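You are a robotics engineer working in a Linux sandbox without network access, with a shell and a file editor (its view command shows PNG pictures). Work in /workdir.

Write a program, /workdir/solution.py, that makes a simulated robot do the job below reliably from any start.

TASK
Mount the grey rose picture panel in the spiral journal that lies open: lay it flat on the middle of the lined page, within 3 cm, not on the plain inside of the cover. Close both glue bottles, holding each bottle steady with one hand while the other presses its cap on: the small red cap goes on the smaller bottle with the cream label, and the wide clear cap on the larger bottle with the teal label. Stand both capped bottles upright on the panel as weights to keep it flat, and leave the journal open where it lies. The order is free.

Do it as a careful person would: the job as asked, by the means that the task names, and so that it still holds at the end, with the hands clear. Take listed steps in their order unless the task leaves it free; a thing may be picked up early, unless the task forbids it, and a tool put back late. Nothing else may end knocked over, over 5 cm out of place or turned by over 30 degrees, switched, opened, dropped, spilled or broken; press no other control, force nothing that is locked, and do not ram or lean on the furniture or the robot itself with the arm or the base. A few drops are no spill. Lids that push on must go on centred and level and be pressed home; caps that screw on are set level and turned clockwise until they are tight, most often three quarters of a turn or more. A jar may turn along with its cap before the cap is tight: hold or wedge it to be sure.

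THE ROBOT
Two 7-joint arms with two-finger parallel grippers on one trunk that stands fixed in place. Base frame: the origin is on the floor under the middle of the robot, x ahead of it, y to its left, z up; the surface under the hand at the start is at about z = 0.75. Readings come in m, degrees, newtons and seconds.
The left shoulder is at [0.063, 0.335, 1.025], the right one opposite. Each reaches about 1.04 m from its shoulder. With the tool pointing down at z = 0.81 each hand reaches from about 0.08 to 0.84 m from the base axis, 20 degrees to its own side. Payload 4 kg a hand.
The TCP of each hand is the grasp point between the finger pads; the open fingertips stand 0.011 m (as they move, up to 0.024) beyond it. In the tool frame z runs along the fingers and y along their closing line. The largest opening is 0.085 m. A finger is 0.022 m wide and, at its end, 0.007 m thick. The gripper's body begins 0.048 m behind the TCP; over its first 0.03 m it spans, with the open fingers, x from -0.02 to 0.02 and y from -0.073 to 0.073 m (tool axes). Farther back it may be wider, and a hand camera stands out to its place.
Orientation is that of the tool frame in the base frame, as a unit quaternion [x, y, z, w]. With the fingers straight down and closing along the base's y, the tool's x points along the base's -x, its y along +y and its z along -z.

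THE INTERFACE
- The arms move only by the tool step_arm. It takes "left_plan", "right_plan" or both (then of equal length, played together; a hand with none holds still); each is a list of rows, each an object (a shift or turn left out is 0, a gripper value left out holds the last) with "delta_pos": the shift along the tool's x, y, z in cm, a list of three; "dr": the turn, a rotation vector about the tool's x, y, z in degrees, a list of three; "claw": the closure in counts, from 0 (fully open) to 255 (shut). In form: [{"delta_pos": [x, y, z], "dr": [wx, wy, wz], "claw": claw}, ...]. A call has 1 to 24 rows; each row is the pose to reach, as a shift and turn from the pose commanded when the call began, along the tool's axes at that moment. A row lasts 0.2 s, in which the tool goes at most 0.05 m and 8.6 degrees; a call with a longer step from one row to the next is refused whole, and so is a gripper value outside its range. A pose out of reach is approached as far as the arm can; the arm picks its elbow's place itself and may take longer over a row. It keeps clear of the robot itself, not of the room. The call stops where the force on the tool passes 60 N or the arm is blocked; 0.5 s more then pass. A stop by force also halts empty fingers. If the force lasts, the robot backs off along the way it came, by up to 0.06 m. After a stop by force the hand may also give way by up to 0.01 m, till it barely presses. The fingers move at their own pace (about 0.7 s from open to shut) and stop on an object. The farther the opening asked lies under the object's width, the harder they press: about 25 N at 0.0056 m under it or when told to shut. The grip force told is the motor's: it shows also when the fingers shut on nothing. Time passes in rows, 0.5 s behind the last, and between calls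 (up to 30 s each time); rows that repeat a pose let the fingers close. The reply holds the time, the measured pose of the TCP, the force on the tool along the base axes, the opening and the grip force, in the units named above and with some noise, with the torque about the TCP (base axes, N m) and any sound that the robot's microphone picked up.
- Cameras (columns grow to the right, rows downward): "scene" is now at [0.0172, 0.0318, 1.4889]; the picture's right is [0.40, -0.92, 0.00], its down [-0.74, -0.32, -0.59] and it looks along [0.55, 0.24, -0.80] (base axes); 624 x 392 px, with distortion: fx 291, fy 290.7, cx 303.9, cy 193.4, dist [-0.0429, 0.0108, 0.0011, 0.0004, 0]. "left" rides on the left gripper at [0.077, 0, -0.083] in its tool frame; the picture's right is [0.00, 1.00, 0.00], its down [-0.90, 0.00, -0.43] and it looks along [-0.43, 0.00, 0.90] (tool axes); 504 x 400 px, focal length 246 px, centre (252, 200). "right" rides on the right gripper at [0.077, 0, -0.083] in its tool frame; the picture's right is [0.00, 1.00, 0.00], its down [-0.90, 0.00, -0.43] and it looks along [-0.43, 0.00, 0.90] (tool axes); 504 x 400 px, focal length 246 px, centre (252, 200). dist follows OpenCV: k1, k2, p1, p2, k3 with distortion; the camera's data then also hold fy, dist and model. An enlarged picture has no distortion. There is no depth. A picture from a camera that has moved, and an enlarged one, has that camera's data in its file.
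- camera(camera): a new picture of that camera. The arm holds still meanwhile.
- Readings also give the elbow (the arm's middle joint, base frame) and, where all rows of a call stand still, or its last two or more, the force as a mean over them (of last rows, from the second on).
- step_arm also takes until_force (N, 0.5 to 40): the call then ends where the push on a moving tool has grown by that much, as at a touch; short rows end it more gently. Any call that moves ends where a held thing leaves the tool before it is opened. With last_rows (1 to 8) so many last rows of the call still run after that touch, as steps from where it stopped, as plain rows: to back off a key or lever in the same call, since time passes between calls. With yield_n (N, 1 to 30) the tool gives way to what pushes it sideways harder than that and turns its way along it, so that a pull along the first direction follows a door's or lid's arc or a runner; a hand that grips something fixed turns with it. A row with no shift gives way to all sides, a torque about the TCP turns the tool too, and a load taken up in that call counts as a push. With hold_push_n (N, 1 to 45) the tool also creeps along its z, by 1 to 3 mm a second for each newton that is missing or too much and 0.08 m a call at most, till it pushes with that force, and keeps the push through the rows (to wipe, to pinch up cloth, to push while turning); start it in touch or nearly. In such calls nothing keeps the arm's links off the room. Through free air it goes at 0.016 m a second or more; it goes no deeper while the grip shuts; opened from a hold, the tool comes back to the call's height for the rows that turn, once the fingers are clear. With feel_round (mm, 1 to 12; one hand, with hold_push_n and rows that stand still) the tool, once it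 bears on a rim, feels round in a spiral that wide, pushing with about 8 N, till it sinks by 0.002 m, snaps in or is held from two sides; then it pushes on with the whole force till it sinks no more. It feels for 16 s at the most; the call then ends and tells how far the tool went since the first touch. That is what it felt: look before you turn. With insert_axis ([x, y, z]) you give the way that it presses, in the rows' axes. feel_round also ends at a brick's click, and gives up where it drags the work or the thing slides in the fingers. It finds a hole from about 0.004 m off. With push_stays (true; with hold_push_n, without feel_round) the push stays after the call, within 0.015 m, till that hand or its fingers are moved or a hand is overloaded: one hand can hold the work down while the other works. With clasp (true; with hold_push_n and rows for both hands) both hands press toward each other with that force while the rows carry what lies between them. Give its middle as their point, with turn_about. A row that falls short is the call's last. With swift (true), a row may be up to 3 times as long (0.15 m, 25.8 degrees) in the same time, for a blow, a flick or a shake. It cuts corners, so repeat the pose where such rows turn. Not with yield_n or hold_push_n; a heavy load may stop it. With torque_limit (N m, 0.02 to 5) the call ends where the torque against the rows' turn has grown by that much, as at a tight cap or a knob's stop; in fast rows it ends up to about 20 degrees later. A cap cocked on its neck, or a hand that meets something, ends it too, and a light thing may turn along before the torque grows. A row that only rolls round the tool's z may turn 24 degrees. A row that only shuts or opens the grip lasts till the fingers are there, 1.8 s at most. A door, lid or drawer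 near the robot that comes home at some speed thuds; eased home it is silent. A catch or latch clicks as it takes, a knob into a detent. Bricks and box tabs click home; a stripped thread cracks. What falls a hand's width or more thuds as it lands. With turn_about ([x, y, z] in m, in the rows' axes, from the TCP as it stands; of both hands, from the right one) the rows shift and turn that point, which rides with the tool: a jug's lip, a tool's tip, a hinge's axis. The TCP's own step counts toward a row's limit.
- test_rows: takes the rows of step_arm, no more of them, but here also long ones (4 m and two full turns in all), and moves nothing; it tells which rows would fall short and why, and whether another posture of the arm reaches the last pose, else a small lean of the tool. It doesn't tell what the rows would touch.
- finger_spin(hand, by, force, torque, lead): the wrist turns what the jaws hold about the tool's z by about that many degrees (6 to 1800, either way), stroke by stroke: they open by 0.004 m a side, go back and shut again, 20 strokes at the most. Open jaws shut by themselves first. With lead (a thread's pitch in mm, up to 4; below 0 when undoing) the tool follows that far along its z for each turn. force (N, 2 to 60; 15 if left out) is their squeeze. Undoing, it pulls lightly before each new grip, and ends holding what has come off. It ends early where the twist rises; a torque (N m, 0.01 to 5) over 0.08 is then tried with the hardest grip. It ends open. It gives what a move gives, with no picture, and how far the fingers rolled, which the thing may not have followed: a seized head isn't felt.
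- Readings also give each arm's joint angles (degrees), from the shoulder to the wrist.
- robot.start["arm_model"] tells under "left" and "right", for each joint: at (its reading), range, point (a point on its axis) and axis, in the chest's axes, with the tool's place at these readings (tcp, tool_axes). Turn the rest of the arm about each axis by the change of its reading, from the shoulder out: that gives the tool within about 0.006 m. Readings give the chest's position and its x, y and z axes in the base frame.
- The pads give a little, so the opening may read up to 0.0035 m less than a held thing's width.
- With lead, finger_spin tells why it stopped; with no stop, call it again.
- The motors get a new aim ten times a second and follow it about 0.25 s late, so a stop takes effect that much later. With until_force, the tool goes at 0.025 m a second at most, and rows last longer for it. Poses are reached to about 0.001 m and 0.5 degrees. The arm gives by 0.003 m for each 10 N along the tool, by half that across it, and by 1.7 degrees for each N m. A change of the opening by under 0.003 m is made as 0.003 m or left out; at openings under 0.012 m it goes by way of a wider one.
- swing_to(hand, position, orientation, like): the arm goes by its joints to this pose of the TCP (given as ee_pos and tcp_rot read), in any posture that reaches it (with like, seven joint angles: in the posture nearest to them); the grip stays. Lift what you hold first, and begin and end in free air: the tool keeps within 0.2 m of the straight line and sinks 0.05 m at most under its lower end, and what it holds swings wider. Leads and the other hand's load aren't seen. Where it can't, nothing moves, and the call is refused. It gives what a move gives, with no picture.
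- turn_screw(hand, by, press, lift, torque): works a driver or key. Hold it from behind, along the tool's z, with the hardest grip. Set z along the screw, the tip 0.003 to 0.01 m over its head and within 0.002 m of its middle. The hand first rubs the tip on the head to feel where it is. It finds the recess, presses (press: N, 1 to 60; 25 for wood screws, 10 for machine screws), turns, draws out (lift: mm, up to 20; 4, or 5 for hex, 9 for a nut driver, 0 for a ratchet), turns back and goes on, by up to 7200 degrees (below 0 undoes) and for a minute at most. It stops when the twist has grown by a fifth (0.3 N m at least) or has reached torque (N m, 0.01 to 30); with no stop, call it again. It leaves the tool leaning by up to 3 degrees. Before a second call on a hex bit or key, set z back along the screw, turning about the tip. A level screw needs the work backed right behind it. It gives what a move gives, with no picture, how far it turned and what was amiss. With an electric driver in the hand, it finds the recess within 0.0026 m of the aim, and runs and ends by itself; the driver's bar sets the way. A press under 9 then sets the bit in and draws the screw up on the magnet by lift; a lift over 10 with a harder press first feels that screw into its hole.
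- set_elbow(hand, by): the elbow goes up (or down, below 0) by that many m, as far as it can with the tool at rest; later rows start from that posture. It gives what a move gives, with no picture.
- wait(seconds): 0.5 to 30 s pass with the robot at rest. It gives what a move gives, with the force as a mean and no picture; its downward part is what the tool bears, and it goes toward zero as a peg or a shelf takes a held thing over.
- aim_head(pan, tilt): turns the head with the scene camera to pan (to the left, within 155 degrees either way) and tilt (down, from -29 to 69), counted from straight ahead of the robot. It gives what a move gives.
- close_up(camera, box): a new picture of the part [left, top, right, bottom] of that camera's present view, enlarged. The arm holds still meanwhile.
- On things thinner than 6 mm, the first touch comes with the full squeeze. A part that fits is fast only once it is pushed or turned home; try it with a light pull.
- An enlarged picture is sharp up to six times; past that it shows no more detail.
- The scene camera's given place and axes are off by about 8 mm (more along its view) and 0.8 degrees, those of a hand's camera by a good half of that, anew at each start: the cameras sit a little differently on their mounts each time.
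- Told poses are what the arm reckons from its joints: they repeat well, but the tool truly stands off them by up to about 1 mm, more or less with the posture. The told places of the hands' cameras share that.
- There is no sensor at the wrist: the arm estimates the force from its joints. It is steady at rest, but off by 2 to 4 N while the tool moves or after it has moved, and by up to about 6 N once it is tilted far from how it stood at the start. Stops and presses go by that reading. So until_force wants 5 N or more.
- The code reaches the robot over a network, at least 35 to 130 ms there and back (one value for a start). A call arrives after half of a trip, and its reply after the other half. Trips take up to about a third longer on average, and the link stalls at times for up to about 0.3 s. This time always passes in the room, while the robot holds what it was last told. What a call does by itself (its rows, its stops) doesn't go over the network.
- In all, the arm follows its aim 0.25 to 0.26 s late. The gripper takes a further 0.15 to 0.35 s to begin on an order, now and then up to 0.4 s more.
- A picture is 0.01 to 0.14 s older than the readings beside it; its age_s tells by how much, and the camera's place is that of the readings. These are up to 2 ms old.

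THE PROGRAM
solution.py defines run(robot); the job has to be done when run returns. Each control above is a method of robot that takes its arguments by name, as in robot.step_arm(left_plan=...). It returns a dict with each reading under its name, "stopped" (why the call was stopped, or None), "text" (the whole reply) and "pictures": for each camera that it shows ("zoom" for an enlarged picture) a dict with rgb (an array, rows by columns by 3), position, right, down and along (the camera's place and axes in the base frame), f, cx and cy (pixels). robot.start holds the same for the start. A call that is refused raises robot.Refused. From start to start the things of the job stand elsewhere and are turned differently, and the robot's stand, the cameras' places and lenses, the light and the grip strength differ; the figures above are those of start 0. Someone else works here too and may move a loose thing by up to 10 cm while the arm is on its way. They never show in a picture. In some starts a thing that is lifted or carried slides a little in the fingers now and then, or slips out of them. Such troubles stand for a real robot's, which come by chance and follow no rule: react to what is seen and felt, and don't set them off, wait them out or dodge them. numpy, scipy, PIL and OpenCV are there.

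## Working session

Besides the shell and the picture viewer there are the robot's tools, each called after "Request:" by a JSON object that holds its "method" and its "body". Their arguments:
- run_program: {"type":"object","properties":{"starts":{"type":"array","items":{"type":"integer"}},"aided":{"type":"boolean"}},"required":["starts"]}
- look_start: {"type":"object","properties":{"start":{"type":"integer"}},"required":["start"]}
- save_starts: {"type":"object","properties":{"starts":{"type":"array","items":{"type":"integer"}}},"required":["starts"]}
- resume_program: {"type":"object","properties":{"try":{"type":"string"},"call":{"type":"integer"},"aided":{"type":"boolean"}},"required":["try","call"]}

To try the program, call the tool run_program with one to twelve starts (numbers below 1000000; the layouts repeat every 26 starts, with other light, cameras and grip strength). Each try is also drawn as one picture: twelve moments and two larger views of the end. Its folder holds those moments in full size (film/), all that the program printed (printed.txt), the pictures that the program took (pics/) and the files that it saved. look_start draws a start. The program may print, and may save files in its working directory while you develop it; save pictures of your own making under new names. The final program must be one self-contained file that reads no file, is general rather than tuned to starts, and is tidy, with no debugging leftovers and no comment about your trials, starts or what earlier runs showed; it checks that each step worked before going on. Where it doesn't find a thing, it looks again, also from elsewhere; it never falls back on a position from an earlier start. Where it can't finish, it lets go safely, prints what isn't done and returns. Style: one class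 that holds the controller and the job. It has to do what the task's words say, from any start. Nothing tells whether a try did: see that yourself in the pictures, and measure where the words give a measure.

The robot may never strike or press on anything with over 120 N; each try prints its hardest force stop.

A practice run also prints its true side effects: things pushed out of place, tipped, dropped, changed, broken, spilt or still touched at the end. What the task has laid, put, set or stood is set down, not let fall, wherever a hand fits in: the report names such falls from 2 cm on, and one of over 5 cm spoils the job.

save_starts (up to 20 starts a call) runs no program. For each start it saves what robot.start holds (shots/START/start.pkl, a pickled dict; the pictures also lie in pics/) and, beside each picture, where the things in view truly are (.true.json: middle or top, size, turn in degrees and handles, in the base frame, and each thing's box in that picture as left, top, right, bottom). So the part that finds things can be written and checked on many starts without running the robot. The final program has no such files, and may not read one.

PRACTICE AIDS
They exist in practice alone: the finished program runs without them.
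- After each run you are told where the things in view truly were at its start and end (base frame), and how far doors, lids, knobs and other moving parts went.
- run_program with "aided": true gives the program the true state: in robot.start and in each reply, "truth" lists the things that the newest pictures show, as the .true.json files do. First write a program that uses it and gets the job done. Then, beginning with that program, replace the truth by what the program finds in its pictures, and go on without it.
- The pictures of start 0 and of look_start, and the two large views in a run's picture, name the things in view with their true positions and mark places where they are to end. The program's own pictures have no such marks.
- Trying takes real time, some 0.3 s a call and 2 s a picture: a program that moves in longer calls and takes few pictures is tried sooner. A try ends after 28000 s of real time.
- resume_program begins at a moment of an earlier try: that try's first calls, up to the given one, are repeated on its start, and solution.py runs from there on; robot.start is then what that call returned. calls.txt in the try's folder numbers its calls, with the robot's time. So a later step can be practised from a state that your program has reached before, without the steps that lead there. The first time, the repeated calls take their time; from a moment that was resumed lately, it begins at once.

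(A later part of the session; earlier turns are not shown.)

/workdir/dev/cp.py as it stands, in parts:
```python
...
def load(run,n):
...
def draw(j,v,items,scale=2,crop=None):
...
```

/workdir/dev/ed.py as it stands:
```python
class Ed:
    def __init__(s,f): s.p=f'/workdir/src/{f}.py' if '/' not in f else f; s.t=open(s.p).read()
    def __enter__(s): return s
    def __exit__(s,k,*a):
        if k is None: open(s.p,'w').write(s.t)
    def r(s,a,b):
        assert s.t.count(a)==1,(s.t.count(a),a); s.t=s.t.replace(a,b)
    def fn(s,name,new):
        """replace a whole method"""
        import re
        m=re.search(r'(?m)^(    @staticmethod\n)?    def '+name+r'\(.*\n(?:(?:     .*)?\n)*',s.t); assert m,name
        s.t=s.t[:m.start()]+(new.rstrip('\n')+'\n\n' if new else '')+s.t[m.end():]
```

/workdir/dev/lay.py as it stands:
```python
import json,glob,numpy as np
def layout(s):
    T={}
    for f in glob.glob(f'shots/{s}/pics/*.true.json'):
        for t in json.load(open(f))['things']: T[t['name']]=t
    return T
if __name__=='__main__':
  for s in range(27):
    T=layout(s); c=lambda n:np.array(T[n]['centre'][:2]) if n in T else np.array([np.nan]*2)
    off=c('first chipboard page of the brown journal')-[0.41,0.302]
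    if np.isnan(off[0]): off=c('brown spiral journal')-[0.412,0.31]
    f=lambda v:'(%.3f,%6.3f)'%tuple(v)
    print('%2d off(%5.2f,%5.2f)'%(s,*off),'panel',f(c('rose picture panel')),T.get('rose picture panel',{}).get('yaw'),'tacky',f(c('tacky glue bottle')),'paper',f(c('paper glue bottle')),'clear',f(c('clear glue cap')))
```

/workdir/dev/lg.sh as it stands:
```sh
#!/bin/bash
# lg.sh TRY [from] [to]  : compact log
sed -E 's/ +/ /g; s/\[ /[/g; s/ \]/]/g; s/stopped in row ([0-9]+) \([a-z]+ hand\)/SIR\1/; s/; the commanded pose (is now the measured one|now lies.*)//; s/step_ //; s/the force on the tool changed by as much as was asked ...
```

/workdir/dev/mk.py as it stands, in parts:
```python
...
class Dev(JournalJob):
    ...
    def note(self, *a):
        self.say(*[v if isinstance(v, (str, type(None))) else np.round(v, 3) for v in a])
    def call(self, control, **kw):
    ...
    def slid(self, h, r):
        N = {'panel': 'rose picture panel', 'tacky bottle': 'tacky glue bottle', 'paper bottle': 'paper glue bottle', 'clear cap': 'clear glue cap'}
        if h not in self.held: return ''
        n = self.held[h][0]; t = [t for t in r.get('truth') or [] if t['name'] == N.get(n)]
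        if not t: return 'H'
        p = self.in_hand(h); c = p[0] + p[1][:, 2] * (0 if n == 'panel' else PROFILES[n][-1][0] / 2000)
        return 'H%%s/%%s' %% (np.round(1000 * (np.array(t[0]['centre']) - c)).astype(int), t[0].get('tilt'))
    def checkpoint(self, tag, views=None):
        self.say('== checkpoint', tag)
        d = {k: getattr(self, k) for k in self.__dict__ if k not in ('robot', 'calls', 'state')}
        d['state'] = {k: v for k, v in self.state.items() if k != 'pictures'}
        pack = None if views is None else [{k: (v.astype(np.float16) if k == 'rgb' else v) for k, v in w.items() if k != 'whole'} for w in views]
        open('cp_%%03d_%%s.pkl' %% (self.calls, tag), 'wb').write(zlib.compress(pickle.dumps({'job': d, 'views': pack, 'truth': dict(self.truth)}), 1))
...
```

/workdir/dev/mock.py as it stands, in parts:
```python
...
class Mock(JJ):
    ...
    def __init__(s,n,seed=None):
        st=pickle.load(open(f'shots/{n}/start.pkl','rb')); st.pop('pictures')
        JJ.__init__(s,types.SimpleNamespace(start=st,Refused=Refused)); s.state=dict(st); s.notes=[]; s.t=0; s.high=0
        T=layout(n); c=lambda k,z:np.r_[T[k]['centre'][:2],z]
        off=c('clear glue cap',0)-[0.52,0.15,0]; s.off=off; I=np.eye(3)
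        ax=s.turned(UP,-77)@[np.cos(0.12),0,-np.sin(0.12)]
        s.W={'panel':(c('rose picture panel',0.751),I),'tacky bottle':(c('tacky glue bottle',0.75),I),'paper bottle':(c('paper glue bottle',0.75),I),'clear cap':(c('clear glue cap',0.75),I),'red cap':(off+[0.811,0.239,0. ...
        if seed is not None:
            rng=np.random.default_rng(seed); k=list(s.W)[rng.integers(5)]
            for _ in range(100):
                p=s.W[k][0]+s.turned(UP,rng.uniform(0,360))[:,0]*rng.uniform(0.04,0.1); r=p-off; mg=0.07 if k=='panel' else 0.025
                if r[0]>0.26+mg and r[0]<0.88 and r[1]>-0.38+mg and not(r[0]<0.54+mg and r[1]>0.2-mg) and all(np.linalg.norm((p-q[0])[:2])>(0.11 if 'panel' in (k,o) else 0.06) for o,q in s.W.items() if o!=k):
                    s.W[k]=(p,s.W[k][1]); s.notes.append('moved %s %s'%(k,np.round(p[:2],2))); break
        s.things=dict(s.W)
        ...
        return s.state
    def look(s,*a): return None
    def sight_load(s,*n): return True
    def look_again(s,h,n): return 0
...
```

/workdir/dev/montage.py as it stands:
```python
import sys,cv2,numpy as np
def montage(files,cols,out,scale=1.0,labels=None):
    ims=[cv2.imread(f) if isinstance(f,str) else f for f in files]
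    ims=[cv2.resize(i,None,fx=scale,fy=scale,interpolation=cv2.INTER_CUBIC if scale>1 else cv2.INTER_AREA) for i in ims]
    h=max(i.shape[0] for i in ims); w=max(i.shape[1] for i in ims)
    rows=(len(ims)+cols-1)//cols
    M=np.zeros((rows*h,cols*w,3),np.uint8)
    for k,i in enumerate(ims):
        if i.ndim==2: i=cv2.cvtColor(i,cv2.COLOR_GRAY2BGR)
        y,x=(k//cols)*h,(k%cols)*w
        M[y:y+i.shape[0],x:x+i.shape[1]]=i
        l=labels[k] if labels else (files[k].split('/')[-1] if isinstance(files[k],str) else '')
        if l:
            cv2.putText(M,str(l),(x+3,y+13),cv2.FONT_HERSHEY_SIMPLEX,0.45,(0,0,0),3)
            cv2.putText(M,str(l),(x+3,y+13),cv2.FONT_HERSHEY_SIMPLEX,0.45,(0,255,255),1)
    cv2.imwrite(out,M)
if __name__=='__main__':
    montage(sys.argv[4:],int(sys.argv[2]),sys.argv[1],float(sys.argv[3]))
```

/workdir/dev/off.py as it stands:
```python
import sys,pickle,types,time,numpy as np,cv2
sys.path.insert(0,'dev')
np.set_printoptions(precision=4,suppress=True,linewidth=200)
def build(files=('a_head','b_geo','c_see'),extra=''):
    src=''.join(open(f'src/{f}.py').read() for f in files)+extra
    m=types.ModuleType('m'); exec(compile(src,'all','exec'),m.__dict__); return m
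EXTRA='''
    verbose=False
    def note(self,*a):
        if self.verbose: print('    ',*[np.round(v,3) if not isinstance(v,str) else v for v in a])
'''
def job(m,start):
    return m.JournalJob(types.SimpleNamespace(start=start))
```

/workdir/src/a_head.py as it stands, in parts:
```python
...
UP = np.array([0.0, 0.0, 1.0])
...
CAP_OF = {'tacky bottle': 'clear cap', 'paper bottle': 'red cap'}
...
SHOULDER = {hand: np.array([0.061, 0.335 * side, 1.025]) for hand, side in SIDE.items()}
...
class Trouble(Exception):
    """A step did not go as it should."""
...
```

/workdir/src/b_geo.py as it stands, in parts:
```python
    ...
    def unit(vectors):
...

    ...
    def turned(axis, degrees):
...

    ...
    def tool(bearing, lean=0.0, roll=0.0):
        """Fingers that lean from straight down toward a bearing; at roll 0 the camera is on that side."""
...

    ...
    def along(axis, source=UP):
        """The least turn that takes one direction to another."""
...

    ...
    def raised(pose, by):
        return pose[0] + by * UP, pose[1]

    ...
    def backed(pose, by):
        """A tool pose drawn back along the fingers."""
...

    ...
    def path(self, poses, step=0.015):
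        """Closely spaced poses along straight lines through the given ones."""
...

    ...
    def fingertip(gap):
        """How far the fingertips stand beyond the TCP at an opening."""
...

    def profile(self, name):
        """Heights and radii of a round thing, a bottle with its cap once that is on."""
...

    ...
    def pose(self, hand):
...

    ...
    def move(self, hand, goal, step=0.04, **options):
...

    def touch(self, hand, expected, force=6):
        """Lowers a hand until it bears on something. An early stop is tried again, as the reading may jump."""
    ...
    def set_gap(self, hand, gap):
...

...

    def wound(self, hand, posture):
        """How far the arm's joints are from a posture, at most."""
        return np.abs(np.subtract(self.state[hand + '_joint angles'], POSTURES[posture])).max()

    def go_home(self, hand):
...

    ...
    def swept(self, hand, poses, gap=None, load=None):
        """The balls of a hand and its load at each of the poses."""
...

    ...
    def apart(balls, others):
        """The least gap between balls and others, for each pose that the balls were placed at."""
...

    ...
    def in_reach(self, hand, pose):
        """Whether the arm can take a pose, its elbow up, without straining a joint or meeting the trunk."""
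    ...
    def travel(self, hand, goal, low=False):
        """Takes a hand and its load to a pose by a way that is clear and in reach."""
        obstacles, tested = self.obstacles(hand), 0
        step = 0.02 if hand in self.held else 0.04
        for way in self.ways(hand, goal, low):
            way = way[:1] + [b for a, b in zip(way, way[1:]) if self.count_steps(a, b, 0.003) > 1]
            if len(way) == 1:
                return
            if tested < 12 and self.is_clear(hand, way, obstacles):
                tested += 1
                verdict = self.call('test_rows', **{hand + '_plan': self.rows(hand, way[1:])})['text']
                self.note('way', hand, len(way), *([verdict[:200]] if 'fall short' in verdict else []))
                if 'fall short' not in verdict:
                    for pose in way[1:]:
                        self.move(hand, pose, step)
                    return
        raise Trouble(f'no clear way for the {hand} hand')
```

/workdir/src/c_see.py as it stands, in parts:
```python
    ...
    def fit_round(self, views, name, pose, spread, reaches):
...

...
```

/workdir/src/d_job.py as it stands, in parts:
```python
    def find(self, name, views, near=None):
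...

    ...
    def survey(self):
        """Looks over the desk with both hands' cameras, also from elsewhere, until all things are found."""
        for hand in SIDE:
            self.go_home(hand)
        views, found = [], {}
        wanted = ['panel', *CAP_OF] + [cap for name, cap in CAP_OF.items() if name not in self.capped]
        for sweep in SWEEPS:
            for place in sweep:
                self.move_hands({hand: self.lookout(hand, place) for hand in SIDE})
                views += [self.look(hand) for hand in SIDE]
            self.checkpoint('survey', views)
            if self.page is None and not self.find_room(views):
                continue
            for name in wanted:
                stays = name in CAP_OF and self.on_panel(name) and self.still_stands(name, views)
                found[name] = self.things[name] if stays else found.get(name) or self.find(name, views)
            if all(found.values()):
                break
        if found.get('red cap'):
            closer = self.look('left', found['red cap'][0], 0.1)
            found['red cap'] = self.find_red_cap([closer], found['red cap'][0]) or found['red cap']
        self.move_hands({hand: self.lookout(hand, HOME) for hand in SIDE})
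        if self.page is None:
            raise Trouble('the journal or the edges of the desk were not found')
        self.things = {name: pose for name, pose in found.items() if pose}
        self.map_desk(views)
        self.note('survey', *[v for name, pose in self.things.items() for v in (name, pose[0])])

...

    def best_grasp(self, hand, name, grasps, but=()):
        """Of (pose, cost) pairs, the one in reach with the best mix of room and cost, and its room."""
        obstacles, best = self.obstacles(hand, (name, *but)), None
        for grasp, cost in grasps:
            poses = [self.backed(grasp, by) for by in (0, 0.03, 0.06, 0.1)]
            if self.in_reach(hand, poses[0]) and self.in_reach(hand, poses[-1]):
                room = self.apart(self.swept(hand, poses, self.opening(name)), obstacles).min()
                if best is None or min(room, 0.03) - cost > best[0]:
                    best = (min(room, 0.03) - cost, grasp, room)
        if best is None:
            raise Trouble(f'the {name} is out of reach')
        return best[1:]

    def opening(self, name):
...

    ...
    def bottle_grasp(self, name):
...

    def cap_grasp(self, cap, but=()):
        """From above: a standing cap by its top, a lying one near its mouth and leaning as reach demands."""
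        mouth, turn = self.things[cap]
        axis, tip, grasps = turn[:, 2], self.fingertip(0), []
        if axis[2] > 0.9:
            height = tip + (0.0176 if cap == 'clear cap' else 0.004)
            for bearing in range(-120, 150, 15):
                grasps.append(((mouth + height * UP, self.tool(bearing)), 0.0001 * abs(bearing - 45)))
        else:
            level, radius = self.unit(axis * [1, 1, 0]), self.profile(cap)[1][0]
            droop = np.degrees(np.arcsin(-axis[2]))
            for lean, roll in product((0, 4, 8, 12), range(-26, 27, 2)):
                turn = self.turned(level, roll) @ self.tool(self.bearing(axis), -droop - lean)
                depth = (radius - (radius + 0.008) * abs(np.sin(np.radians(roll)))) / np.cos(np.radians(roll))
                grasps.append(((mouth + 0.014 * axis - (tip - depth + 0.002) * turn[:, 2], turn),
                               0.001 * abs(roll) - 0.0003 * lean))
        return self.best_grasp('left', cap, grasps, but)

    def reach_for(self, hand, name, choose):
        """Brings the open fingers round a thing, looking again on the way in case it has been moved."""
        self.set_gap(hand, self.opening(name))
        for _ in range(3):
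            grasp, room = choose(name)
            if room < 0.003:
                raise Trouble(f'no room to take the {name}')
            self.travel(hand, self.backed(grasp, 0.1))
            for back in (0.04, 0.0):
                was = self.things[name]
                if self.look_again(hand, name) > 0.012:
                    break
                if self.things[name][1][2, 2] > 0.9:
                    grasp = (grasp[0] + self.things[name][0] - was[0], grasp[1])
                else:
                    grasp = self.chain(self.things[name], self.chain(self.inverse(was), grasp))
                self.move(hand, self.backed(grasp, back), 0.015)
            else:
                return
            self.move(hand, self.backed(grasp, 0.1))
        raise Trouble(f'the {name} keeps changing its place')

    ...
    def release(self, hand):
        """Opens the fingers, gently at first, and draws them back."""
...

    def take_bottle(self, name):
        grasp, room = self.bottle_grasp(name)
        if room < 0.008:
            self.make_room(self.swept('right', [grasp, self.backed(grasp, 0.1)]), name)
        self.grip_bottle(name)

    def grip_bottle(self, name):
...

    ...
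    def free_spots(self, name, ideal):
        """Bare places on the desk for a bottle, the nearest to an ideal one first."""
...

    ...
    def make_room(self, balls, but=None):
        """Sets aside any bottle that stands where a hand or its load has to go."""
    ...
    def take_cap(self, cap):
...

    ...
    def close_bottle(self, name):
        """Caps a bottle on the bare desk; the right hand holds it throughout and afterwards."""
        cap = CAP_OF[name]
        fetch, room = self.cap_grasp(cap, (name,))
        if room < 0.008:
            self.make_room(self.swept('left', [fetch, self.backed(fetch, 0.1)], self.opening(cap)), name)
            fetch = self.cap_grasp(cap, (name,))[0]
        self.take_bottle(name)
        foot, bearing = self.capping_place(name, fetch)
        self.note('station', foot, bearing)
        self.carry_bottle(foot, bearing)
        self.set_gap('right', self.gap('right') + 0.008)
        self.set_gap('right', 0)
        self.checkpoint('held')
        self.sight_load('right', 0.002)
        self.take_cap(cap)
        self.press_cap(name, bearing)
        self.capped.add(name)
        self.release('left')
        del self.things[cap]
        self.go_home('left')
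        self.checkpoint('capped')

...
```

View /workdir/v/m.png

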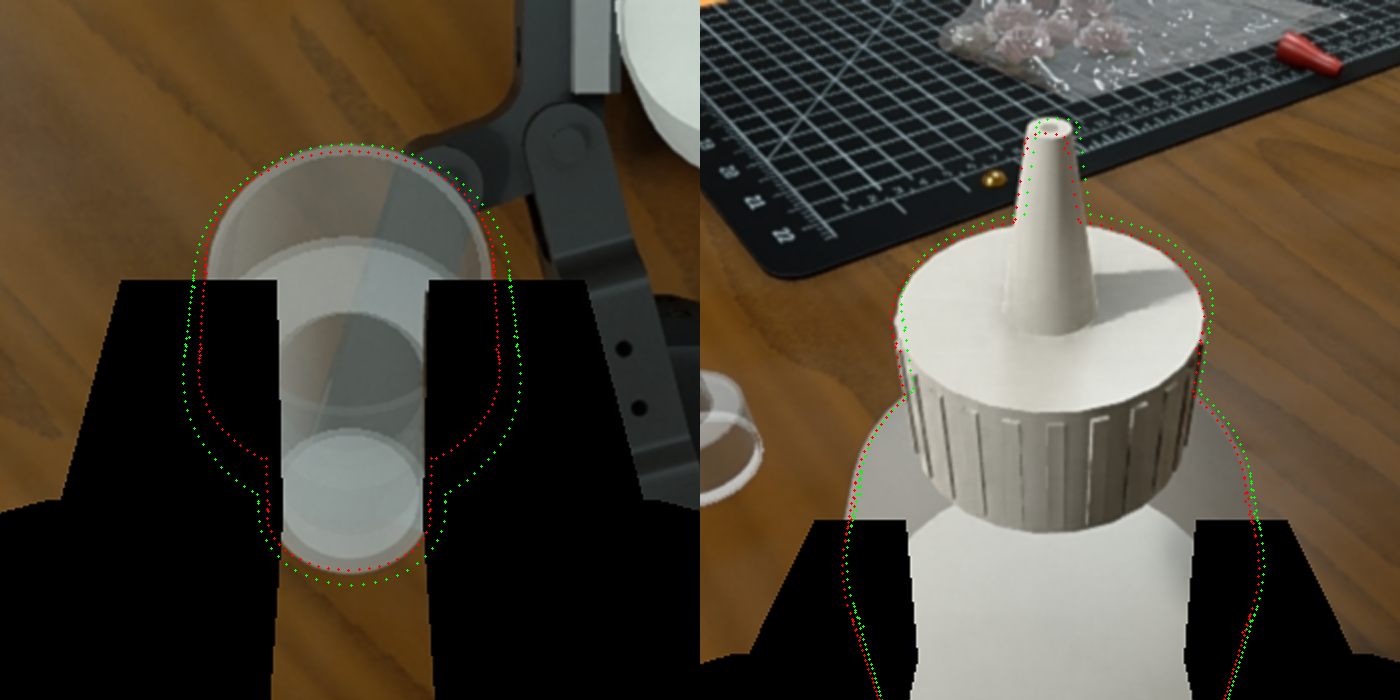

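```bash
cd /workdir && ls runs/014_start0; cat > dev/t1.py <<'E'
from cp import *
from montage import montage
ims=[]
for n in (85,87):
    m,j,V,T=load('014_start0',n)
    v=V[0]; P=j.things['clear cap']
    Q,s=j.fit_round([v],'clear cap',P,[0.005,0.005,0,0,0,0],(0.005,0.0025,0.0012)); print(Q[0],s,v['f'],v['eye'])
    R,s=j.fit_round([v],'clear cap',P,[0.02,0.02,0.02,0,0,0],(0.005,0.0025,0.0012)); print(R[0],s)
    ims.append(draw(j,v,[('clear cap',Q,(0,255,0))],2,500))
montage(ims,2,'v/m.png')
E
python3 dev/t1.py
```

```text
calls.txt
cp_080_sight.pkl
cp_085_again.pkl
cp_087_again.pkl
cp_095_sight.pkl
cp_099_aligned.pkl
cp_104_pressed.pkl
cp_104_trouble.pkl
film
film.png
log.txt
pics
printed.txt
solution.py
[0.5197 0.152  0.75  ] 0.9907834101382489 1360.8 [0.5743 0.2051 0.9787]
[0.5201 0.1524 0.7517] 1.0
[0.5198 0.1519 0.75  ] 0.8773584905660378 1040.6 [0.5734 0.2049 0.9169]
[0.5199 0.152  0.7504] 0.8820754716981132
```

View /workdir/v/m.png

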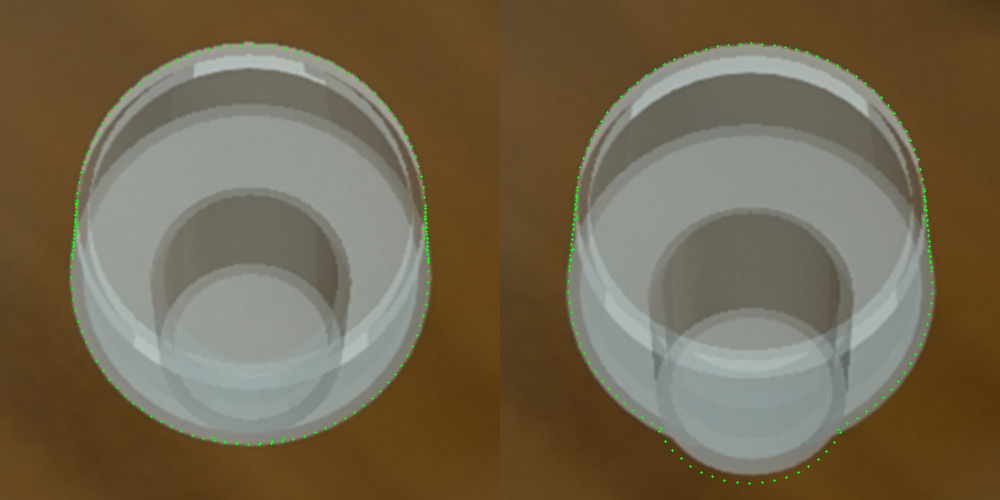

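```bash
cd /workdir && python3 - <<'E'
import sys; sys.path.insert(0,'dev')
from ed import Ed
with Ed('a_head') as e:
    e.r("(117.7, 3.3), (131, 1.4)]","(117.7, 3.8), (131, 1.7)]")
    e.r("(16.6, 8.3), (34, 7.2)]","(16.6, 8.1), (33.5, 6.9)]")
with Ed('d_job') as e:
    e.r("""        if share > 0.6:
            self.held[hand] = (name, seen)""","""        if share > 0.6 and name == 'red cap':
            self.held[hand] = (name, seen)""")
E
python3 dev/mk.py stop 012_start0 079 "job.take_cap('clear cap'); job.press_cap('tacky bottle',55); job.capped.add('tacky bottle'); job.release('left'); del job.things['clear cap']; job.go_home('left'); job.stand_on_panel('tacky bottle')"
```

```text
resume at call 79
1359 lines
```

Request:
{"method": "resume_program", "body": {"try": "012_start0", "call": 79, "aided": true}}

```text
start 0: the program ran to its end; ended at 235 s after 78 calls; force stops 0; side effects: paper glue is still touched; picture: runs/015_start0/film.png
truly, at the start (base frame, m): rose picture panel middle [0.479, -0.063, 0.751], turned -90.0 degrees; first chipboard page of the brown journal middle [0.41, 0.302, 0.765], turned to -0.0 degrees (shut 0.0, open 180.0); paper glue bottle middle [0.842, 0.072, 0.806], turned -89.0 degrees; tacky glue bottle middle [0.653, 0.118, 0.815], turned -111.0 degrees; second chipboard page of the brown journal middle [0.411, 0.302, 0.762], turned to -0.0 degrees (shut 0.0, open 180.0); third chipboard page of the brown journal middle [0.411, 0.302, 0.76], turned to -0.0 degrees (shut 0.0, open 180.0); fourth chipboard page of the brown journal middle [0.41, 0.302, 0.758], turned to -0.0 degrees (shut 0.0, open 180.0); fifth chipboard page of the brown journal middle [0.411, 0.302, 0.756], turned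 to -0.0 degrees (shut 0.0, open 180.0); sixth chipboard page of the brown journal middle [0.411, 0.302, 0.753], turned to -0.0 degrees (shut 0.0, open 180.0); brown spiral journal middle [0.412, 0.31, 0.761], turned -102.0 degrees; brown journal cover middle [0.442, 0.451, 0.751], turned to 180.0 degrees (shut 0.0, open 180.0); ivory paper rosebud middle [0.706, 0.324, 0.757], turned -12.0 degrees; clear glue cap middle [0.52, 0.15, 0.767], turned -90.0 degrees; small pale pink paper rose middle [0.716, 0.299, 0.759], turned 89.0 degrees; small pale pink paper rose middle [0.728, 0.328, 0.759], turned -120.0 degrees; bone folder middle [0.595, -0.083, 0.752], turned 82.0 degrees
truly, at the end (base frame, m): rose picture panel middle [0.406, 0.3, 0.766], turned -102.0 degrees; first chipboard page of the brown journal middle [0.41, 0.302, 0.765], turned to -0.0 degrees (shut 0.0, open 180.0); paper glue bottle middle [0.62, 0.071, 0.807], turned -69.0 degrees; tacky glue bottle middle [0.445, 0.314, 0.832], turned -101.0 degrees; red nozzle cap middle [0.795, 0.25, 0.757], turned -150.0 degrees; small pale pink paper rose middle [0.75, 0.288, 0.759], turned 96.0 degrees; bag of pale pink roses middle [0.777, 0.308, 0.758]; medium pale pink paper rose middle [0.76, 0.316, 0.76], turned -117.0 degrees; pale pink paper rosebud middle [0.739, 0.308, 0.758], turned 155.0 degrees; gold stud middle [0.651, 0.221, 0.754], turned -90.0 degrees; small pale pink paper rose middle [0.716, 0.299, 0.759], turned 89.0 degrees; small pale pink paper rose middle [0.779, 0.335, 0.762], turned -142.0 degrees; bone folder middle [0.595, -0.083, 0.752], turned 82.0 degrees; small pale pink paper rose middle [0.747, 0.338, 0.764], turned 119.0 degrees; ivory paper rosebud middle [0.795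, 0.341, 0.757], turned -36.0 degrees; small pale pink paper rose middle [0.728, 0.328, 0.759], turned -120.0 degrees
truly, parts that move: first chipboard page of the brown journal turns from 0 (shut) to 180 (open) degrees: -0 at the start, -0 to -0 on the way, -0 at the end; second chipboard page of the brown journal turns from 0 (shut) to 180 (open) degrees: -0 at the start, -0 to -0 on the way, -0 at the end; third chipboard page of the brown journal turns from 0 (shut) to 180 (open) degrees: -0 at the start, -0 to -0 on the way, -0 at the end; fourth chipboard page of the brown journal turns from 0 (shut) to 180 (open) degrees: -0 at the start, -0 to -0 on the way, -0 at the end; fifth chipboard page of the brown journal turns from 0 (shut) to 180 (open) degrees: -0 at the start, -0 to -0 on the way, -0 at the end; sixth chipboard page of the brown journal turns from 0 (shut) to 180 (open) degrees: -0 at the start, -0 to -0 on the way, -0 at the end; brown journal cover turns from 0 (shut) to 180 (open) degrees: 180 at the start, 180 to 180 on the way, 180 at the end; lamp shade turns from -35 (shut) to 20 (open) degrees: 0 at the start, 0 to 0 on the way, 0 at the end
Trouble: stopped in row 4 (left hand): the held thing left the tool; the commanded pose is now the measured one
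stopped for debugging
calls 157 time 234.8
```

```bash
cd /workdir && dev/lg.sh 015_start0 97 104 260 | grep -v "^ ";  dev/lg.sh 015_start0 122 160 260 | grep -v "^ " | grep -v " bottle \[0.[0-9 .-]*0.75\] 0"; P=runs/015_start0/pics; ls $P/*zoom.png | tr '\n' ' '; python3 dev/montage.py v/m.png 2 1 $(ls $P/*zoom.png | tail -4)
```

```text
[98 t148] == checkpoint aligned
[99 t150] left [0.541 0.027 0.898] q [30 42 -3 72 2 66 -88] F [-0.8, 0.2, 3.5] gap 0.0136 H[0 -1 -1]/1 SIR8: touch
[99 t150] touch [-0.757 0.449 106.303]
[100 t158] left [0.544 0.027 0.897] q [30 43 -3 71 1 66 -87] F [0.0, 1.4, 2.7] gap 0.0136 H[-1 -1 -1]/1 the left tool went since the first touch: [0.0024, 0.0008, -0.001] | heard: snap | SIR4: it sank and bears again, or is held from two sides
[100 t158] press [-0.359 0.42 104.617] [0. 1.4 2.7]
[101 t159] left [0.544 0.027 0.897] q [30 43 -3 71 1 66 -87] F [0.2, 1.4, 2.4] gap 0.0256 
[102 t160] left [0.545 0.028 0.967] q [30 39 -2 64 1 77 -87] F [0.2, 1.3, -0.5] gap 0.0256 
[103 t160] way left 2
[104 t164] left [0.461 0.399 1.08] q [-14 13 -6 85 1 82 8] F [-1.6, -0.8, 0.9] gap 0.0256 
[122 t191] left [0.6 0.22 1.091] q [6 13 -13 93 17 45 -26] F [-0.3, 1.2, 2.4] gap 0.0853 
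[122 t191] right [0.601 -0.221 1.091] q [8 13 -10 93 16 45 -26] F [-0.3, -1.4, 0.4] gap 0.0853 
[124 t191] == checkpoint survey
[124 t191] panel [0.405 0.284 0.767] 0.516 0.662
[124 t191] stands tacky bottle 0.97
[124 t191] red [0.814 0.228 0.758] [-0.153 0.988 0.] 364 0.978 0.494
[124 t191] red [0.814 0.228 0.758] [0.153 -0.988 -0.] 364 0.99 0.5
[124 t191] red [0.818 0.229 0.758] [-0.061 0.998 0.] 489 1.0 0.373
[124 t191] red [0.818 0.229 0.758] [0.061 -0.998 -0.] 489 1.0 0.373
[125 t191] red [0.814 0.229 0.758] [-0.168 0.986 -0.] 327 0.372 1.04
[125 t191] red [0.814 0.229 0.758] [0.168 -0.986 0.] 327 0.8 2.235
[126 t195] left [0.459 0.4 1.079] q [-16 13 -7 86 1 81 9] F [0.6, 0.8, 1.0] gap 0.0853 
[126 t195] right [0.46 -0.4 1.08] q [-14 13 -5 86 1 81 10] F [-0.2, -1.1, 1.1] gap 0.0853 
[126 t195] survey panel [0.407 0.286 0.767] tacky bottle [0.446 0.315 0.767] paper bottle [0.846 0.074 0.75] red cap [0.811 0.241 0.759]
[126 t195] == checkpoint step
[127 t201] swing right [0.62 -0.1 1.03] q [-28 34 -44 120 44 -30 -4] F [-0.5, -2.1, 0.7] gap 0.0853 
[128 t203] right [0.62 -0.1 1.03] q [-28 34 -44 120 44 -30 -4] F [-0.5, -2.1, 0.8] gap 0.0624 
[129 t203] way right 3
[130 t205] right [0.799 -0.01 0.966] q [-21 92 -100 70 74 31 23] F [-1.0, -2.3, 0.6] gap 0.0624 
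[131 t206] right [0.796 -0.009 0.84] q [-21 104 -97 70 76 25 31] F [-1.5, -2.4, 1.2] gap 0.0624 
[132 t206] == checkpoint again
[132 t206] again paper bottle [-1.46 -0.298 0.] 0.657
[133 t208] right [0.824 0.039 0.819] q [-13 106 -100 59 73 25 38] F [-1.5, -2.4, 1.0] gap 0.0624 
[134 t208] == checkpoint again
[134 t208] again paper bottle [-0.598 -1.247 0.] 0.646
[135 t209] right [0.843 0.07 0.805] q [-6 107 -104 50 70 26 45] F [-0.5, -2.3, 1.2] gap 0.0624 
[136 t211] right [0.843 0.07 0.805] q [-6 107 -104 50 70 26 45] F [-0.6, -2.3, 1.4] gap 0.0332 
[136 t211] grip paper bottle 33.2 [-50.896 -0.421 21.278]
[136 t211] station [0.621 0.073 0.75] 80
[137 t212] right [0.843 0.07 0.824] q [-7 105 -104 51 72 27 42] F [-0.1, -1.0, 0.0] gap 0.0332 H[-1 -1 0]/0 
[138 t212] way right 2
[139 t214] right [0.62 0.069 0.826] q [-22 108 -96 87 75 30 36] F [0.4, -1.8, 0.2] gap 0.0332 H[-1 -2 0]/0 
[140 t217] right [0.62 0.069 0.805] q [-22 110 -96 86 74 30 39] F [-0.8, -1.4, 1.9] gap 0.0332 H[0 -1 0]/0 SIR9: touch
[140 t217] down paper bottle [-0.459 -0.841 0.102]
[141 t218] right [0.62 0.069 0.805] q [-22 110 -96 86 74 30 39] F [-0.8, -1.1, 1.3] gap 0.0413 H[-1 -1 0]/0 
[142 t219] right [0.62 0.069 0.805] q [-22 110 -96 86 74 30 39] F [-0.8, -1.2, 1.4] gap 0.0332 H[0 -1 0]/0 
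[142 t219] == checkpoint held
[143 t219] == checkpoint sight
[143 t219] sight paper bottle [0.231 -0.171 -0.095] 0.743 0.651
[144 t221] left [0.46 0.4 1.079] q [-16 13 -7 86 2 81 8] F [0.7, 1.2, 1.2] gap 0.026 
[145 t221] way left 3
[146 t224] left [0.776 0.214 0.959] q [10 61 -17 25 26 88 60] F [-0.1, 1.1, 0.1] gap 0.026 
[147 t226] left [0.792 0.209 0.876] q [10 66 -16 29 26 79 58] F [-0.4, 0.6, 1.5] gap 0.026 
[148 t226] == checkpoint again
[148 t226] again red cap [0.59 -1.776 -0.] 0.673
[149 t228] left [0.803 0.217 0.818] q [10 71 -15 28 26 74 58] F [-0.1, -0.7, 2.2] gap 0.026 
[150 t228] == checkpoint again
[150 t228] again red cap [-0.17 -0.432 -0.] 0.686
[151 t229] left [0.81 0.222 0.779] q [9 74 -15 28 26 71 58] F [-0.1, -0.7, 3.1] gap 0.026 
[152 t230] left [0.81 0.221 0.779] q [9 74 -15 28 26 71 58] F [1.3, 0.5, 1.3] gap 0.018 
[153 t231] left [0.81 0.222 0.779] q [9 74 -15 28 26 71 58] F [0.6, 0.7, 2.1] gap 0.018 SIR3: touch
[154 t232] left [0.81 0.221 0.779] q [9 74 -15 28 26 71 58] F [-0.1, 0.5, 0.8] gap 0.0112 
[154 t232] grip red cap 11.2 [-14.705 -0.937 22.251]
[155 t234] left [0.805 0.217 0.808] q [10 72 -15 29 26 73 58] F [-0.1, 2.0, -0.3] gap 0.0112 H 
[156 t234] way left 4
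[157 t235] left [0.791 0.221 0.879] q [9 65 -15 30 25 78 58] F [-1.3, 1.0, 1.6] gap 0.0 H SIR4: the held thing left the tool
[157 t235] py", line 1208, in close_bottle
<run_path>.Trouble: SIR4: the held thing left the tool

[157 t235] == checkpoint trouble
runs/015_start0/pics/104_zoom.png runs/015_start0/pics/107_zoom.png runs/015_start0/pics/116_zoom.png runs/015_start0/pics/119_zoom.png runs/015_start0/pics/120_zoom.png runs/015_start0/pics/151_zoom.png runs/015_start0/pics/159_zoom.png runs/015_start0/pics/161_zoom.png runs/015_start0/pics/171_zoom.png runs/015_start0/pics/177_zoom.png runs/015_start0/pics/179_zoom.png 
```

View /workdir/v/m.png

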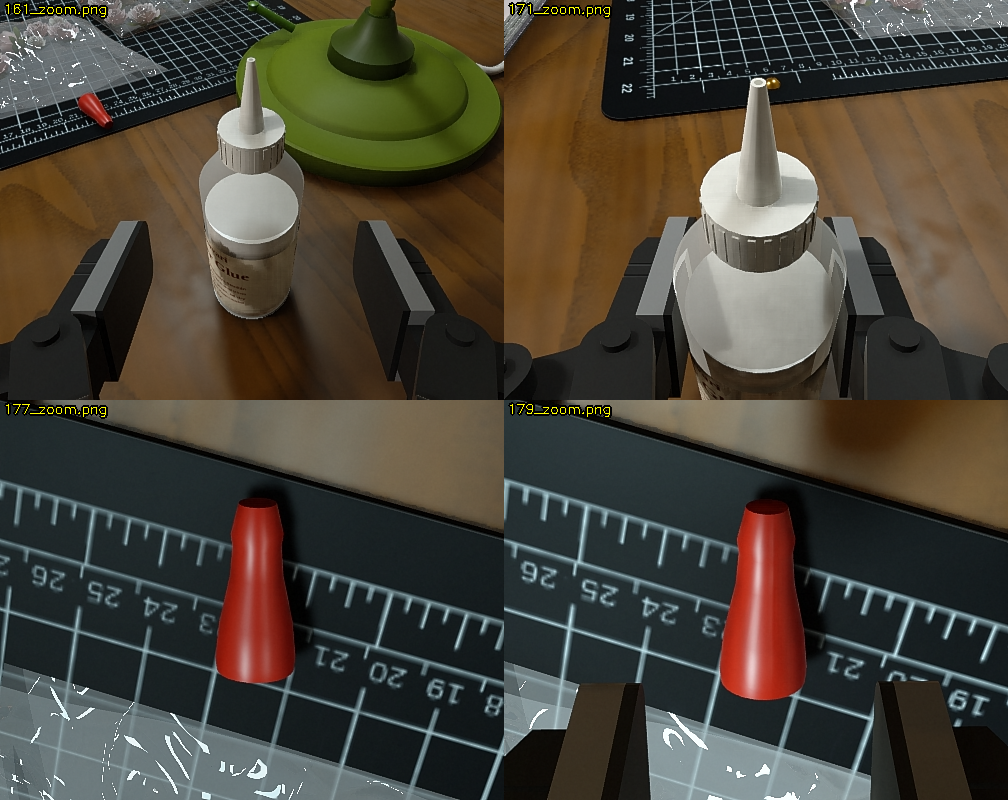

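```bash
cd /workdir && python3 - <<'E'
import sys; sys.path.insert(0,'dev')
from ed import Ed
with Ed('b_geo') as e:
    e.r("""                    for pose in way[1:]:
                        self.move(hand, pose, step)
                    return
""","""                    for pose in way[1:]:
                        self.move(hand, pose, step)
                        self.raise_elbow(hand)
                    return
""")
    e.r("""    def wound(self""","""    def raise_elbow(self, hand):
        if self.state[hand + '_elbow'][2] < SHOULDER[hand][2] + 0.08:
            self.call('set_elbow', hand=hand, by=0.12)
            self.note('elbow', self.state[hand + '_elbow'], self.state[hand + '_joint angles'])

    def wound(self""")
with Ed('d_job') as e:
    e.fn('best_grasp','''    def best_grasp(self, hand, name, grasps, but=()):
        """Of (pose, cost) pairs, the one in reach with the best mix of room and cost, and its room."""
        obstacles, best = self.obstacles(hand, (name, *but)), (-np.inf, None, -np.inf)
        for grasp, cost in sorted(grasps, key=lambda pair: pair[1]):
            if 0.03 - cost < best[0]:
                break
            poses = [self.backed(grasp, by) for by in (0, 0.03, 0.06, 0.1)]
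            if self.in_reach(hand, poses[0]) and self.in_reach(hand, poses[-1]):
                room = self.apart(self.swept(hand, poses, self.opening(name)), obstacles).min()
                best = max(best, (min(room, 0.03) - cost, grasp, room), key=lambda entry: entry[0])
        return best[1:]
''')
    e.fn('cap_grasp','''    def lying_grasp(self, cap, turn):
        """The fingertips just over the desk on both sides of a lying cap, and how deep it would sit between them."""
        mouth, axis = self.things[cap][0], self.things[cap][1][:, 2]
        radius, grip = self.profile(cap)[1][0], mouth + 0.008 * axis
        middle = grip + 0.007 * np.sign(axis @ turn[:, 0]) * turn[:, 0]
        lowest = middle[2] - 0.011 * abs(turn[2, 0]) - (radius + 0.009) * abs(turn[2, 1])
        depth = (lowest - mouth[2] + radius) / -turn[2, 2]
        return (middle + (depth - self.fingertip(2 * radius)) * turn[:, 2] + 0.004 * UP, turn), depth

    def cap_grasp(self, cap, but=()):
        """A grasp from above that leaves the cap's mouth free: a standing cap by its top, a lying one across."""
        mouth, axis = self.things[cap][0], self.things[cap][1][:, 2]
        grasps = []
        if axis[2] > 0.9:
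            above = mouth + (self.fingertip(0) + self.profile(cap)[0][-1] - 0.016) * UP
            grasps = [((above, self.tool(bearing)), 0.0001 * abs(bearing - 45)) for bearing in range(-120, 150, 15)]
        elif -160 < self.bearing(axis) < 30:
            for roll in range(-12, 13, 2):
                turn = self.tool(self.bearing(axis), 2 + np.degrees(np.arcsin(axis[2])))
                grasp, depth = self.lying_grasp(cap, self.turned(self.unit(axis * [1, 1, 0]), roll) @ turn)
                grasps += [(grasp, -depth)] if depth > 0.004 else []
        return self.best_grasp('left', cap, grasps, but)

    def shifting_grasp(self, cap, but=()):
        """Any grasp on a lying cap, with the hand leaning and askew as far as reach and room demand."""
        axis, grasps = self.things[cap][1][:, 2], []
        for facing, skew, lean, roll in product((1, -1), range(-20, 21, 10), range(-20, 51, 10), range(-20, 21, 4)):
            bearing = self.bearing(facing * axis) + skew
            turn = self.turned(self.turned(UP, bearing)[:, 0], roll) @ self.tool(bearing, lean)
            grasp, depth = self.lying_grasp(cap, turn)
            if depth > 0.0015 and abs(bearing) < 130:
                grasps.append((grasp, 0.0002 * abs(skew) - 4 * min(depth, 0.006)))
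        return self.best_grasp('left', cap, grasps, but)
''')
    e.r("""                raise Trouble(f'no room to take the {name}')""","""                raise Trouble(f'no room or reach to take the {name}')""")
    e.fn('take_bottle','''    def take_bottle(self, name):
        grasp, room = self.bottle_grasp(name)
        if grasp and room < 0.008:
            self.make_room(self.swept('right', [grasp, self.backed(grasp, 0.1)]), name)
        self.grip_bottle(name)
''')
    e.fn('take_cap','''    def take_cap(self, cap, choose):
        self.reach_for('left', cap, choose)
        if self.things[cap][1][2, 2] < 0.9:
            self.set_gap('left', 2 * self.profile(cap)[1][0] + 0.005)
            self.touch('left', 0.004, 5)
        self.grip('left', cap)
        self.move('left', self.raised(self.pose('left'), 0.018), 0.006)

    def room_for_cap(self, cap, choose, but=None):
        """Sets aside the bottles that stand in the way of a grasp on a cap, and returns that grasp."""
        grasp, room = choose(cap, (but,))
        if grasp is None:
            raise Trouble(f'the {cap} is out of reach')
        if room < 0.008:
            self.make_room(self.swept('left', [grasp, self.backed(grasp, 0.1)], self.opening(cap)), but)
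        return choose(cap, (but,))[0]

    def shift_cap(self, cap):
        """Moves a lying cap to a bare spot where the fingers can come straight down on it."""
        self.room_for_cap(cap, self.shifting_grasp)
        self.take_cap(cap, self.shifting_grasp)
        in_hand, radius = self.held['left'][1], self.profile(cap)[1][0]
        forward = self.pose('left')[1][:, 0] * np.sign(in_hand[1][0, 2])
        turn = self.turned(UP, np.clip(self.bearing(self.turned(UP, 90) @ -forward * [-1, 1, 1]), -80, 80))
        turn = turn @ self.pose('left')[1]
        for spot in self.free_spots(cap, self.page[0][:2] + [0.27, -0.14]):
            goal = (spot + (radius + 0.02) * UP - turn @ in_hand[0], turn)
            room = self.apart(self.swept('left', [goal, self.backed(goal, 0.07)]), self.obstacles('left')).min()
            if room > 0.03 and self.in_reach('left', goal) and self.in_reach('left', (spot + 0.03 * UP, self.tool(0))):
                break
        else:
            raise Trouble(f'no place to lay the {cap}')
        self.travel('left', goal, low=True)
        self.touch('left', 0.02, 5)
        self.release('left')
        axis = self.unit(turn @ [np.sign(in_hand[1][0, 2]), 0, 0] * [1, 1, 0]) + self.things[cap][1][:, 2] * UP
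        self.things[cap] = (spot + radius * UP, self.along(self.unit(axis)))
        self.look_again('left', cap)
''')
    e.r("""        fetch, room = self.cap_grasp(cap, (name,))
        if room < 0.008:
            self.make_room(self.swept('left', [fetch, self.backed(fetch, 0.1)], self.opening(cap)), name)
            fetch = self.cap_grasp(cap, (name,))[0]
        self.take_bottle(name)
""","""        for _ in range(3):
            if self.things[cap][1][2, 2] < 0.9 and self.cap_grasp(cap, CAP_OF)[0] is None:
                self.shift_cap(cap)
        self.go_home('left')
        self.checkpoint('shifted')
        fetch = self.room_for_cap(cap, self.cap_grasp, name)
        self.take_bottle(name)
""")
    e.r("self.take_cap(cap)\n","self.take_cap(cap, self.cap_grasp)\n")
    e.r("""                found[name] = self.things[name] if stays else found.get(name) or self.find(name, views)
""","""                found[name] = self.things[name] if stays else found.get(name) or self.find(name, views)
                if stays:
                    found['panel'] = self.things['panel']
""")
    e.r("wanted = ['panel', *CAP_OF] +","wanted = [*CAP_OF, 'panel'] +")
    e.r("np.clip(self.bearing(self.turned(UP, 90) @ -forward * [-1, 1, 1]), -80, 80)","np.clip(-self.bearing(self.turned(UP, 90) @ forward), -80, 80)")
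with Ed('dev/mock.py') as e:
    e.r("[np.cos(0.12),0,-np.sin(0.12)]","[np.cos(0.1),0,-np.sin(0.1)]")
    e.r("[0.811,0.239,0.76]","[0.811,0.241,0.759]")
    e.r("    def look(s,*a)","    def raise_elbow(s,h): pass\n    def shift_cap(s,c):\n        g=s.shifting_grasp(c)[0]; d=s.lying_grasp(c,g[1])[1] if g else 0; JJ.shift_cap(s,c); s.notes.append('shift d%.1f %s %.0f'%(d*1000,np.round(s.things[c][0][:2],2),s.bearing(s.things[c][1][:,2])))\n    def look(s,*a)")
with Ed('dev/mk.py') as e:
    e.r("'clear cap': 'clear glue cap'}","'clear cap': 'clear glue cap', 'red cap': 'red nozzle cap'}")
E
python3 dev/mock.py 'range(26)' '[None]' | cut -c1-200;  python3 dev/mock.py 'range(26)' 'range(6)' | grep FAIL | cut -c1-220
```

```text
0 None OK t222 cpu0.3 station [0.54 0.04 0.75] 55; shift d4.6 [0.68 0.16] -90; station [0.6  0.07 0.75] 80
1 None OK t253 cpu0.3 park paper bottle; station [ 0.54 -0.01  0.75] 70; shift d4.6 [0.63 0.11] -90; station [0.57 0.02 0.75] 70
2 None OK t220 cpu0.3 station [0.5  0.   0.75] 70; shift d4.6 [0.68 0.11] -90; station [0.6  0.02 0.75] 70
3 None OK t225 cpu0.8 station [0.53 0.05 0.75] 85; HIGH tacky bottle; shift d5.4 [0.63 0.16] -90; station [0.55 0.07 0.75] 70
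4 None OK t255 cpu0.3 park paper bottle; station [ 0.54 -0.01  0.75] 70; shift d4.6 [0.63 0.11] -90; station [0.57 0.02 0.75] 70
5 None OK t228 cpu0.7 station [0.51 0.07 0.75] 70; HIGH tacky bottle; shift d4.6 [0.73 0.16] -90; station [0.65 0.07 0.75] 80
6 None OK t222 cpu0.3 station [0.54 0.04 0.75] 55; shift d4.6 [0.68 0.16] -90; station [0.6  0.07 0.75] 80
7 None OK t223 cpu0.3 station [0.59 0.04 0.75] 55; shift d4.6 [0.73 0.16] -90; station [0.65 0.07 0.75] 80
8 None OK t230 cpu0.6 station [ 0.54 -0.01  0.75] 70; HIGH tacky bottle; shift d4.6 [0.68 0.11] -90; station [0.6  0.02 0.75] 70
9 None OK t257 cpu0.6 park paper bottle; station [ 0.54 -0.08  0.75] 70; shift d4.6 [0.68 0.06] -90; station [ 0.62 -0.03  0.75] 70
10 None OK t226 cpu0.6 station [ 0.49 -0.06  0.75] 70; shift d5.4 [0.63 0.06] -90; station [ 0.55 -0.02  0.75] 70
11 None OK t255 cpu0.4 park paper bottle; station [ 0.49 -0.01  0.75] 70; shift d5.4 [0.58 0.11] -90; station [0.52 0.02 0.75] 70
12 None OK t224 cpu0.3 station [ 0.49 -0.01  0.75] 70; shift d5.4 [0.63 0.11] -90; station [0.57 0.02 0.75] 70
13 None OK t219 cpu0.3 station [ 0.59 -0.01  0.75] 55; shift d4.6 [0.6  0.11] -90; station [0.68 0.   0.75] 80
14 None OK t224 cpu0.3 station [ 0.54 -0.03  0.75] 70; shift d4.6 [0.68 0.11] -90; station [0.62 0.   0.75] 70
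15 None OK t224 cpu0.3 station [ 0.54 -0.01  0.75] 70; shift d4.6 [0.71 0.11] -90; station [0.6  0.   0.75] 70
16 None OK t224 cpu0.3 station [ 0.54 -0.01  0.75] 70; shift d4.6 [0.68 0.11] -90; station [0.6  0.02 0.75] 70
17 None OK t255 cpu0.3 park paper bottle; station [ 0.54 -0.01  0.75] 70; shift d4.6 [0.7  0.11] -90; station [0.58 0.03 0.75] 70
18 None OK t235 cpu0.3 park paper bottle; station [ 0.54 -0.06  0.75] 70; shift d4.6 [0.68 0.06] -90; station [ 0.62 -0.03  0.75] 70
19 None OK t225 cpu0.3 station [ 0.47 -0.01  0.75] 70; shift d4.6 [0.68 0.11] -90; station [0.6  0.02 0.75] 70
20 None OK t222 cpu0.3 station [ 0.54 -0.01  0.75] 70; shift d4.6 [0.65 0.11] -90; station [0.58 0.02 0.75] 70
21 None OK t223 cpu0.3 station [0.47 0.04 0.75] 70; shift d5.4 [0.63 0.16] -90; station [0.55 0.07 0.75] 70
22 None OK t219 cpu0.3 station [ 0.49 -0.01  0.75] 70; shift d5.4 [0.69 0.11] -90; station [0.55 0.02 0.75] 70
23 None OK t220 cpu0.3 station [ 0.54 -0.01  0.75] 70; shift d4.6 [0.68 0.11] -90; station [0.6  0.02 0.75] 70
24 None OK t223 cpu0.3 station [0.54 0.04 0.75] 55; shift d4.6 [0.68 0.16] -90; station [0.62 0.05 0.75] 80
25 None OK t237 cpu0.3 park paper bottle; station [ 0.49 -0.01  0.75] 70; shift d5.4 [0.58 0.11] -90; station [0.52 0.02 0.75] 70
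```

```bash
cd /workdir && wc -l runs/015_start0/calls.txt; python3 dev/mk.py stop 015_start0 126 "job.things['panel']=(np.array([0.408,0.302,0.767]),job.things['panel'][1]); job.next_step()"
```

```text
157 runs/015_start0/calls.txt
resume at call 126
1415 lines
```

Request:
{"method": "resume_program", "body": {"try": "015_start0", "call": 126, "aided": true}}

```text
start 0: the program ran to its end; ended at 209 s after 15 calls; force stops 0; side effects: none; picture: runs/016_start0/film.png
truly, at the start (base frame, m): rose picture panel middle [0.479, -0.063, 0.751], turned -90.0 degrees; first chipboard page of the brown journal middle [0.41, 0.302, 0.765], turned to -0.0 degrees (shut 0.0, open 180.0); paper glue bottle middle [0.842, 0.072, 0.806], turned -89.0 degrees; tacky glue bottle middle [0.653, 0.118, 0.815], turned -111.0 degrees; second chipboard page of the brown journal middle [0.411, 0.302, 0.762], turned to -0.0 degrees (shut 0.0, open 180.0); third chipboard page of the brown journal middle [0.411, 0.302, 0.76], turned to -0.0 degrees (shut 0.0, open 180.0); fourth chipboard page of the brown journal middle [0.41, 0.302, 0.758], turned to -0.0 degrees (shut 0.0, open 180.0); fifth chipboard page of the brown journal middle [0.411, 0.302, 0.756], turned to -0.0 degrees (shut 0.0, open 180.0); sixth chipboard page of the brown journal middle [0.411, 0.302, 0.753], turned to -0.0 degrees (shut 0.0, open 180.0); brown spiral journal middle [0.412, 0.31, 0.761], turned -102.0 degrees; brown journal cover middle [0.442, 0.451, 0.751], turned to 180.0 degrees (shut 0.0, open 180.0); ivory paper rosebud middle [0.706, 0.324, 0.757], turned -12.0 degrees; clear glue cap middle [0.52, 0.15, 0.767], turned -90.0 degrees; small pale pink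 paper rose middle [0.716, 0.299, 0.759], turned 89.0 degrees; small pale pink paper rose middle [0.728, 0.328, 0.759], turned -120.0 degrees; bone folder middle [0.595, -0.083, 0.752], turned 82.0 degrees
truly, at the end (base frame, m): rose picture panel middle [0.406, 0.3, 0.766], turned -102.0 degrees; first chipboard page of the brown journal middle [0.41, 0.302, 0.765], turned to -0.0 degrees (shut 0.0, open 180.0); paper glue bottle middle [0.842, 0.072, 0.806], turned -89.0 degrees; tacky glue bottle middle [0.443, 0.313, 0.832], turned -100.0 degrees; red nozzle cap middle [0.708, 0.157, 0.754], turned -121.0 degrees; small pale pink paper rose middle [0.716, 0.299, 0.759], turned 89.0 degrees; medium pale pink paper rose middle [0.76, 0.316, 0.76], turned -117.0 degrees; small pale pink paper rose middle [0.728, 0.328, 0.759], turned -120.0 degrees; bag of pale pink roses middle [0.777, 0.308, 0.758]; eraser middle [0.7, -0.085, 0.756], turned -70.0 degrees; bone folder middle [0.595, -0.083, 0.752], turned 82.0 degrees; green desk lamp middle [0.98, 0.157, 0.941], turned -90.0 degrees; clear glue cap middle [0.443, 0.313, 0.887], turned -81.0 degrees; second chipboard page of the brown journal middle [0.411, 0.302, 0.762], turned to -0.0 degrees (shut 0.0, open 180.0); fourth chipboard page of the brown journal middle [0.41, 0.302, 0.758], turned to -0.0 degrees (shut 0.0, open 180.0); brown spiral journal middle [0.412, 0.31, 0.761], turned -102.0 degrees
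truly, parts that move: first chipboard page of the brown journal turns from 0 (shut) to 180 (open) degrees: -0 at the start, -0 to -0 on the way, -0 at the end; second chipboard page of the brown journal turns from 0 (shut) to 180 (open) degrees: -0 at the start, -0 to -0 on the way, -0 at the end; third chipboard page of the brown journal turns from 0 (shut) to 180 (open) degrees: -0 at the start, -0 to -0 on the way, -0 at the end; fourth chipboard page of the brown journal turns from 0 (shut) to 180 (open) degrees: -0 at the start, -0 to -0 on the way, -0 at the end; fifth chipboard page of the brown journal turns from 0 (shut) to 180 (open) degrees: -0 at the start, -0 to -0 on the way, -0 at the end; sixth chipboard page of the brown journal turns from 0 (shut) to 180 (open) degrees: -0 at the start, -0 to -0 on the way, -0 at the end; brown journal cover turns from 0 (shut) to 180 (open) degrees: 180 at the start, 180 to 180 on the way, 180 at the end; lamp shade turns from -35 (shut) to 20 (open) degrees: 0 at the start, 0 to 0 on the way, 0 at the end
Trouble stopped in row 8 (left hand): the held thing left the tool; the commanded pose is now the measured one
stopped for debugging
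calls 141 time 208.9
```

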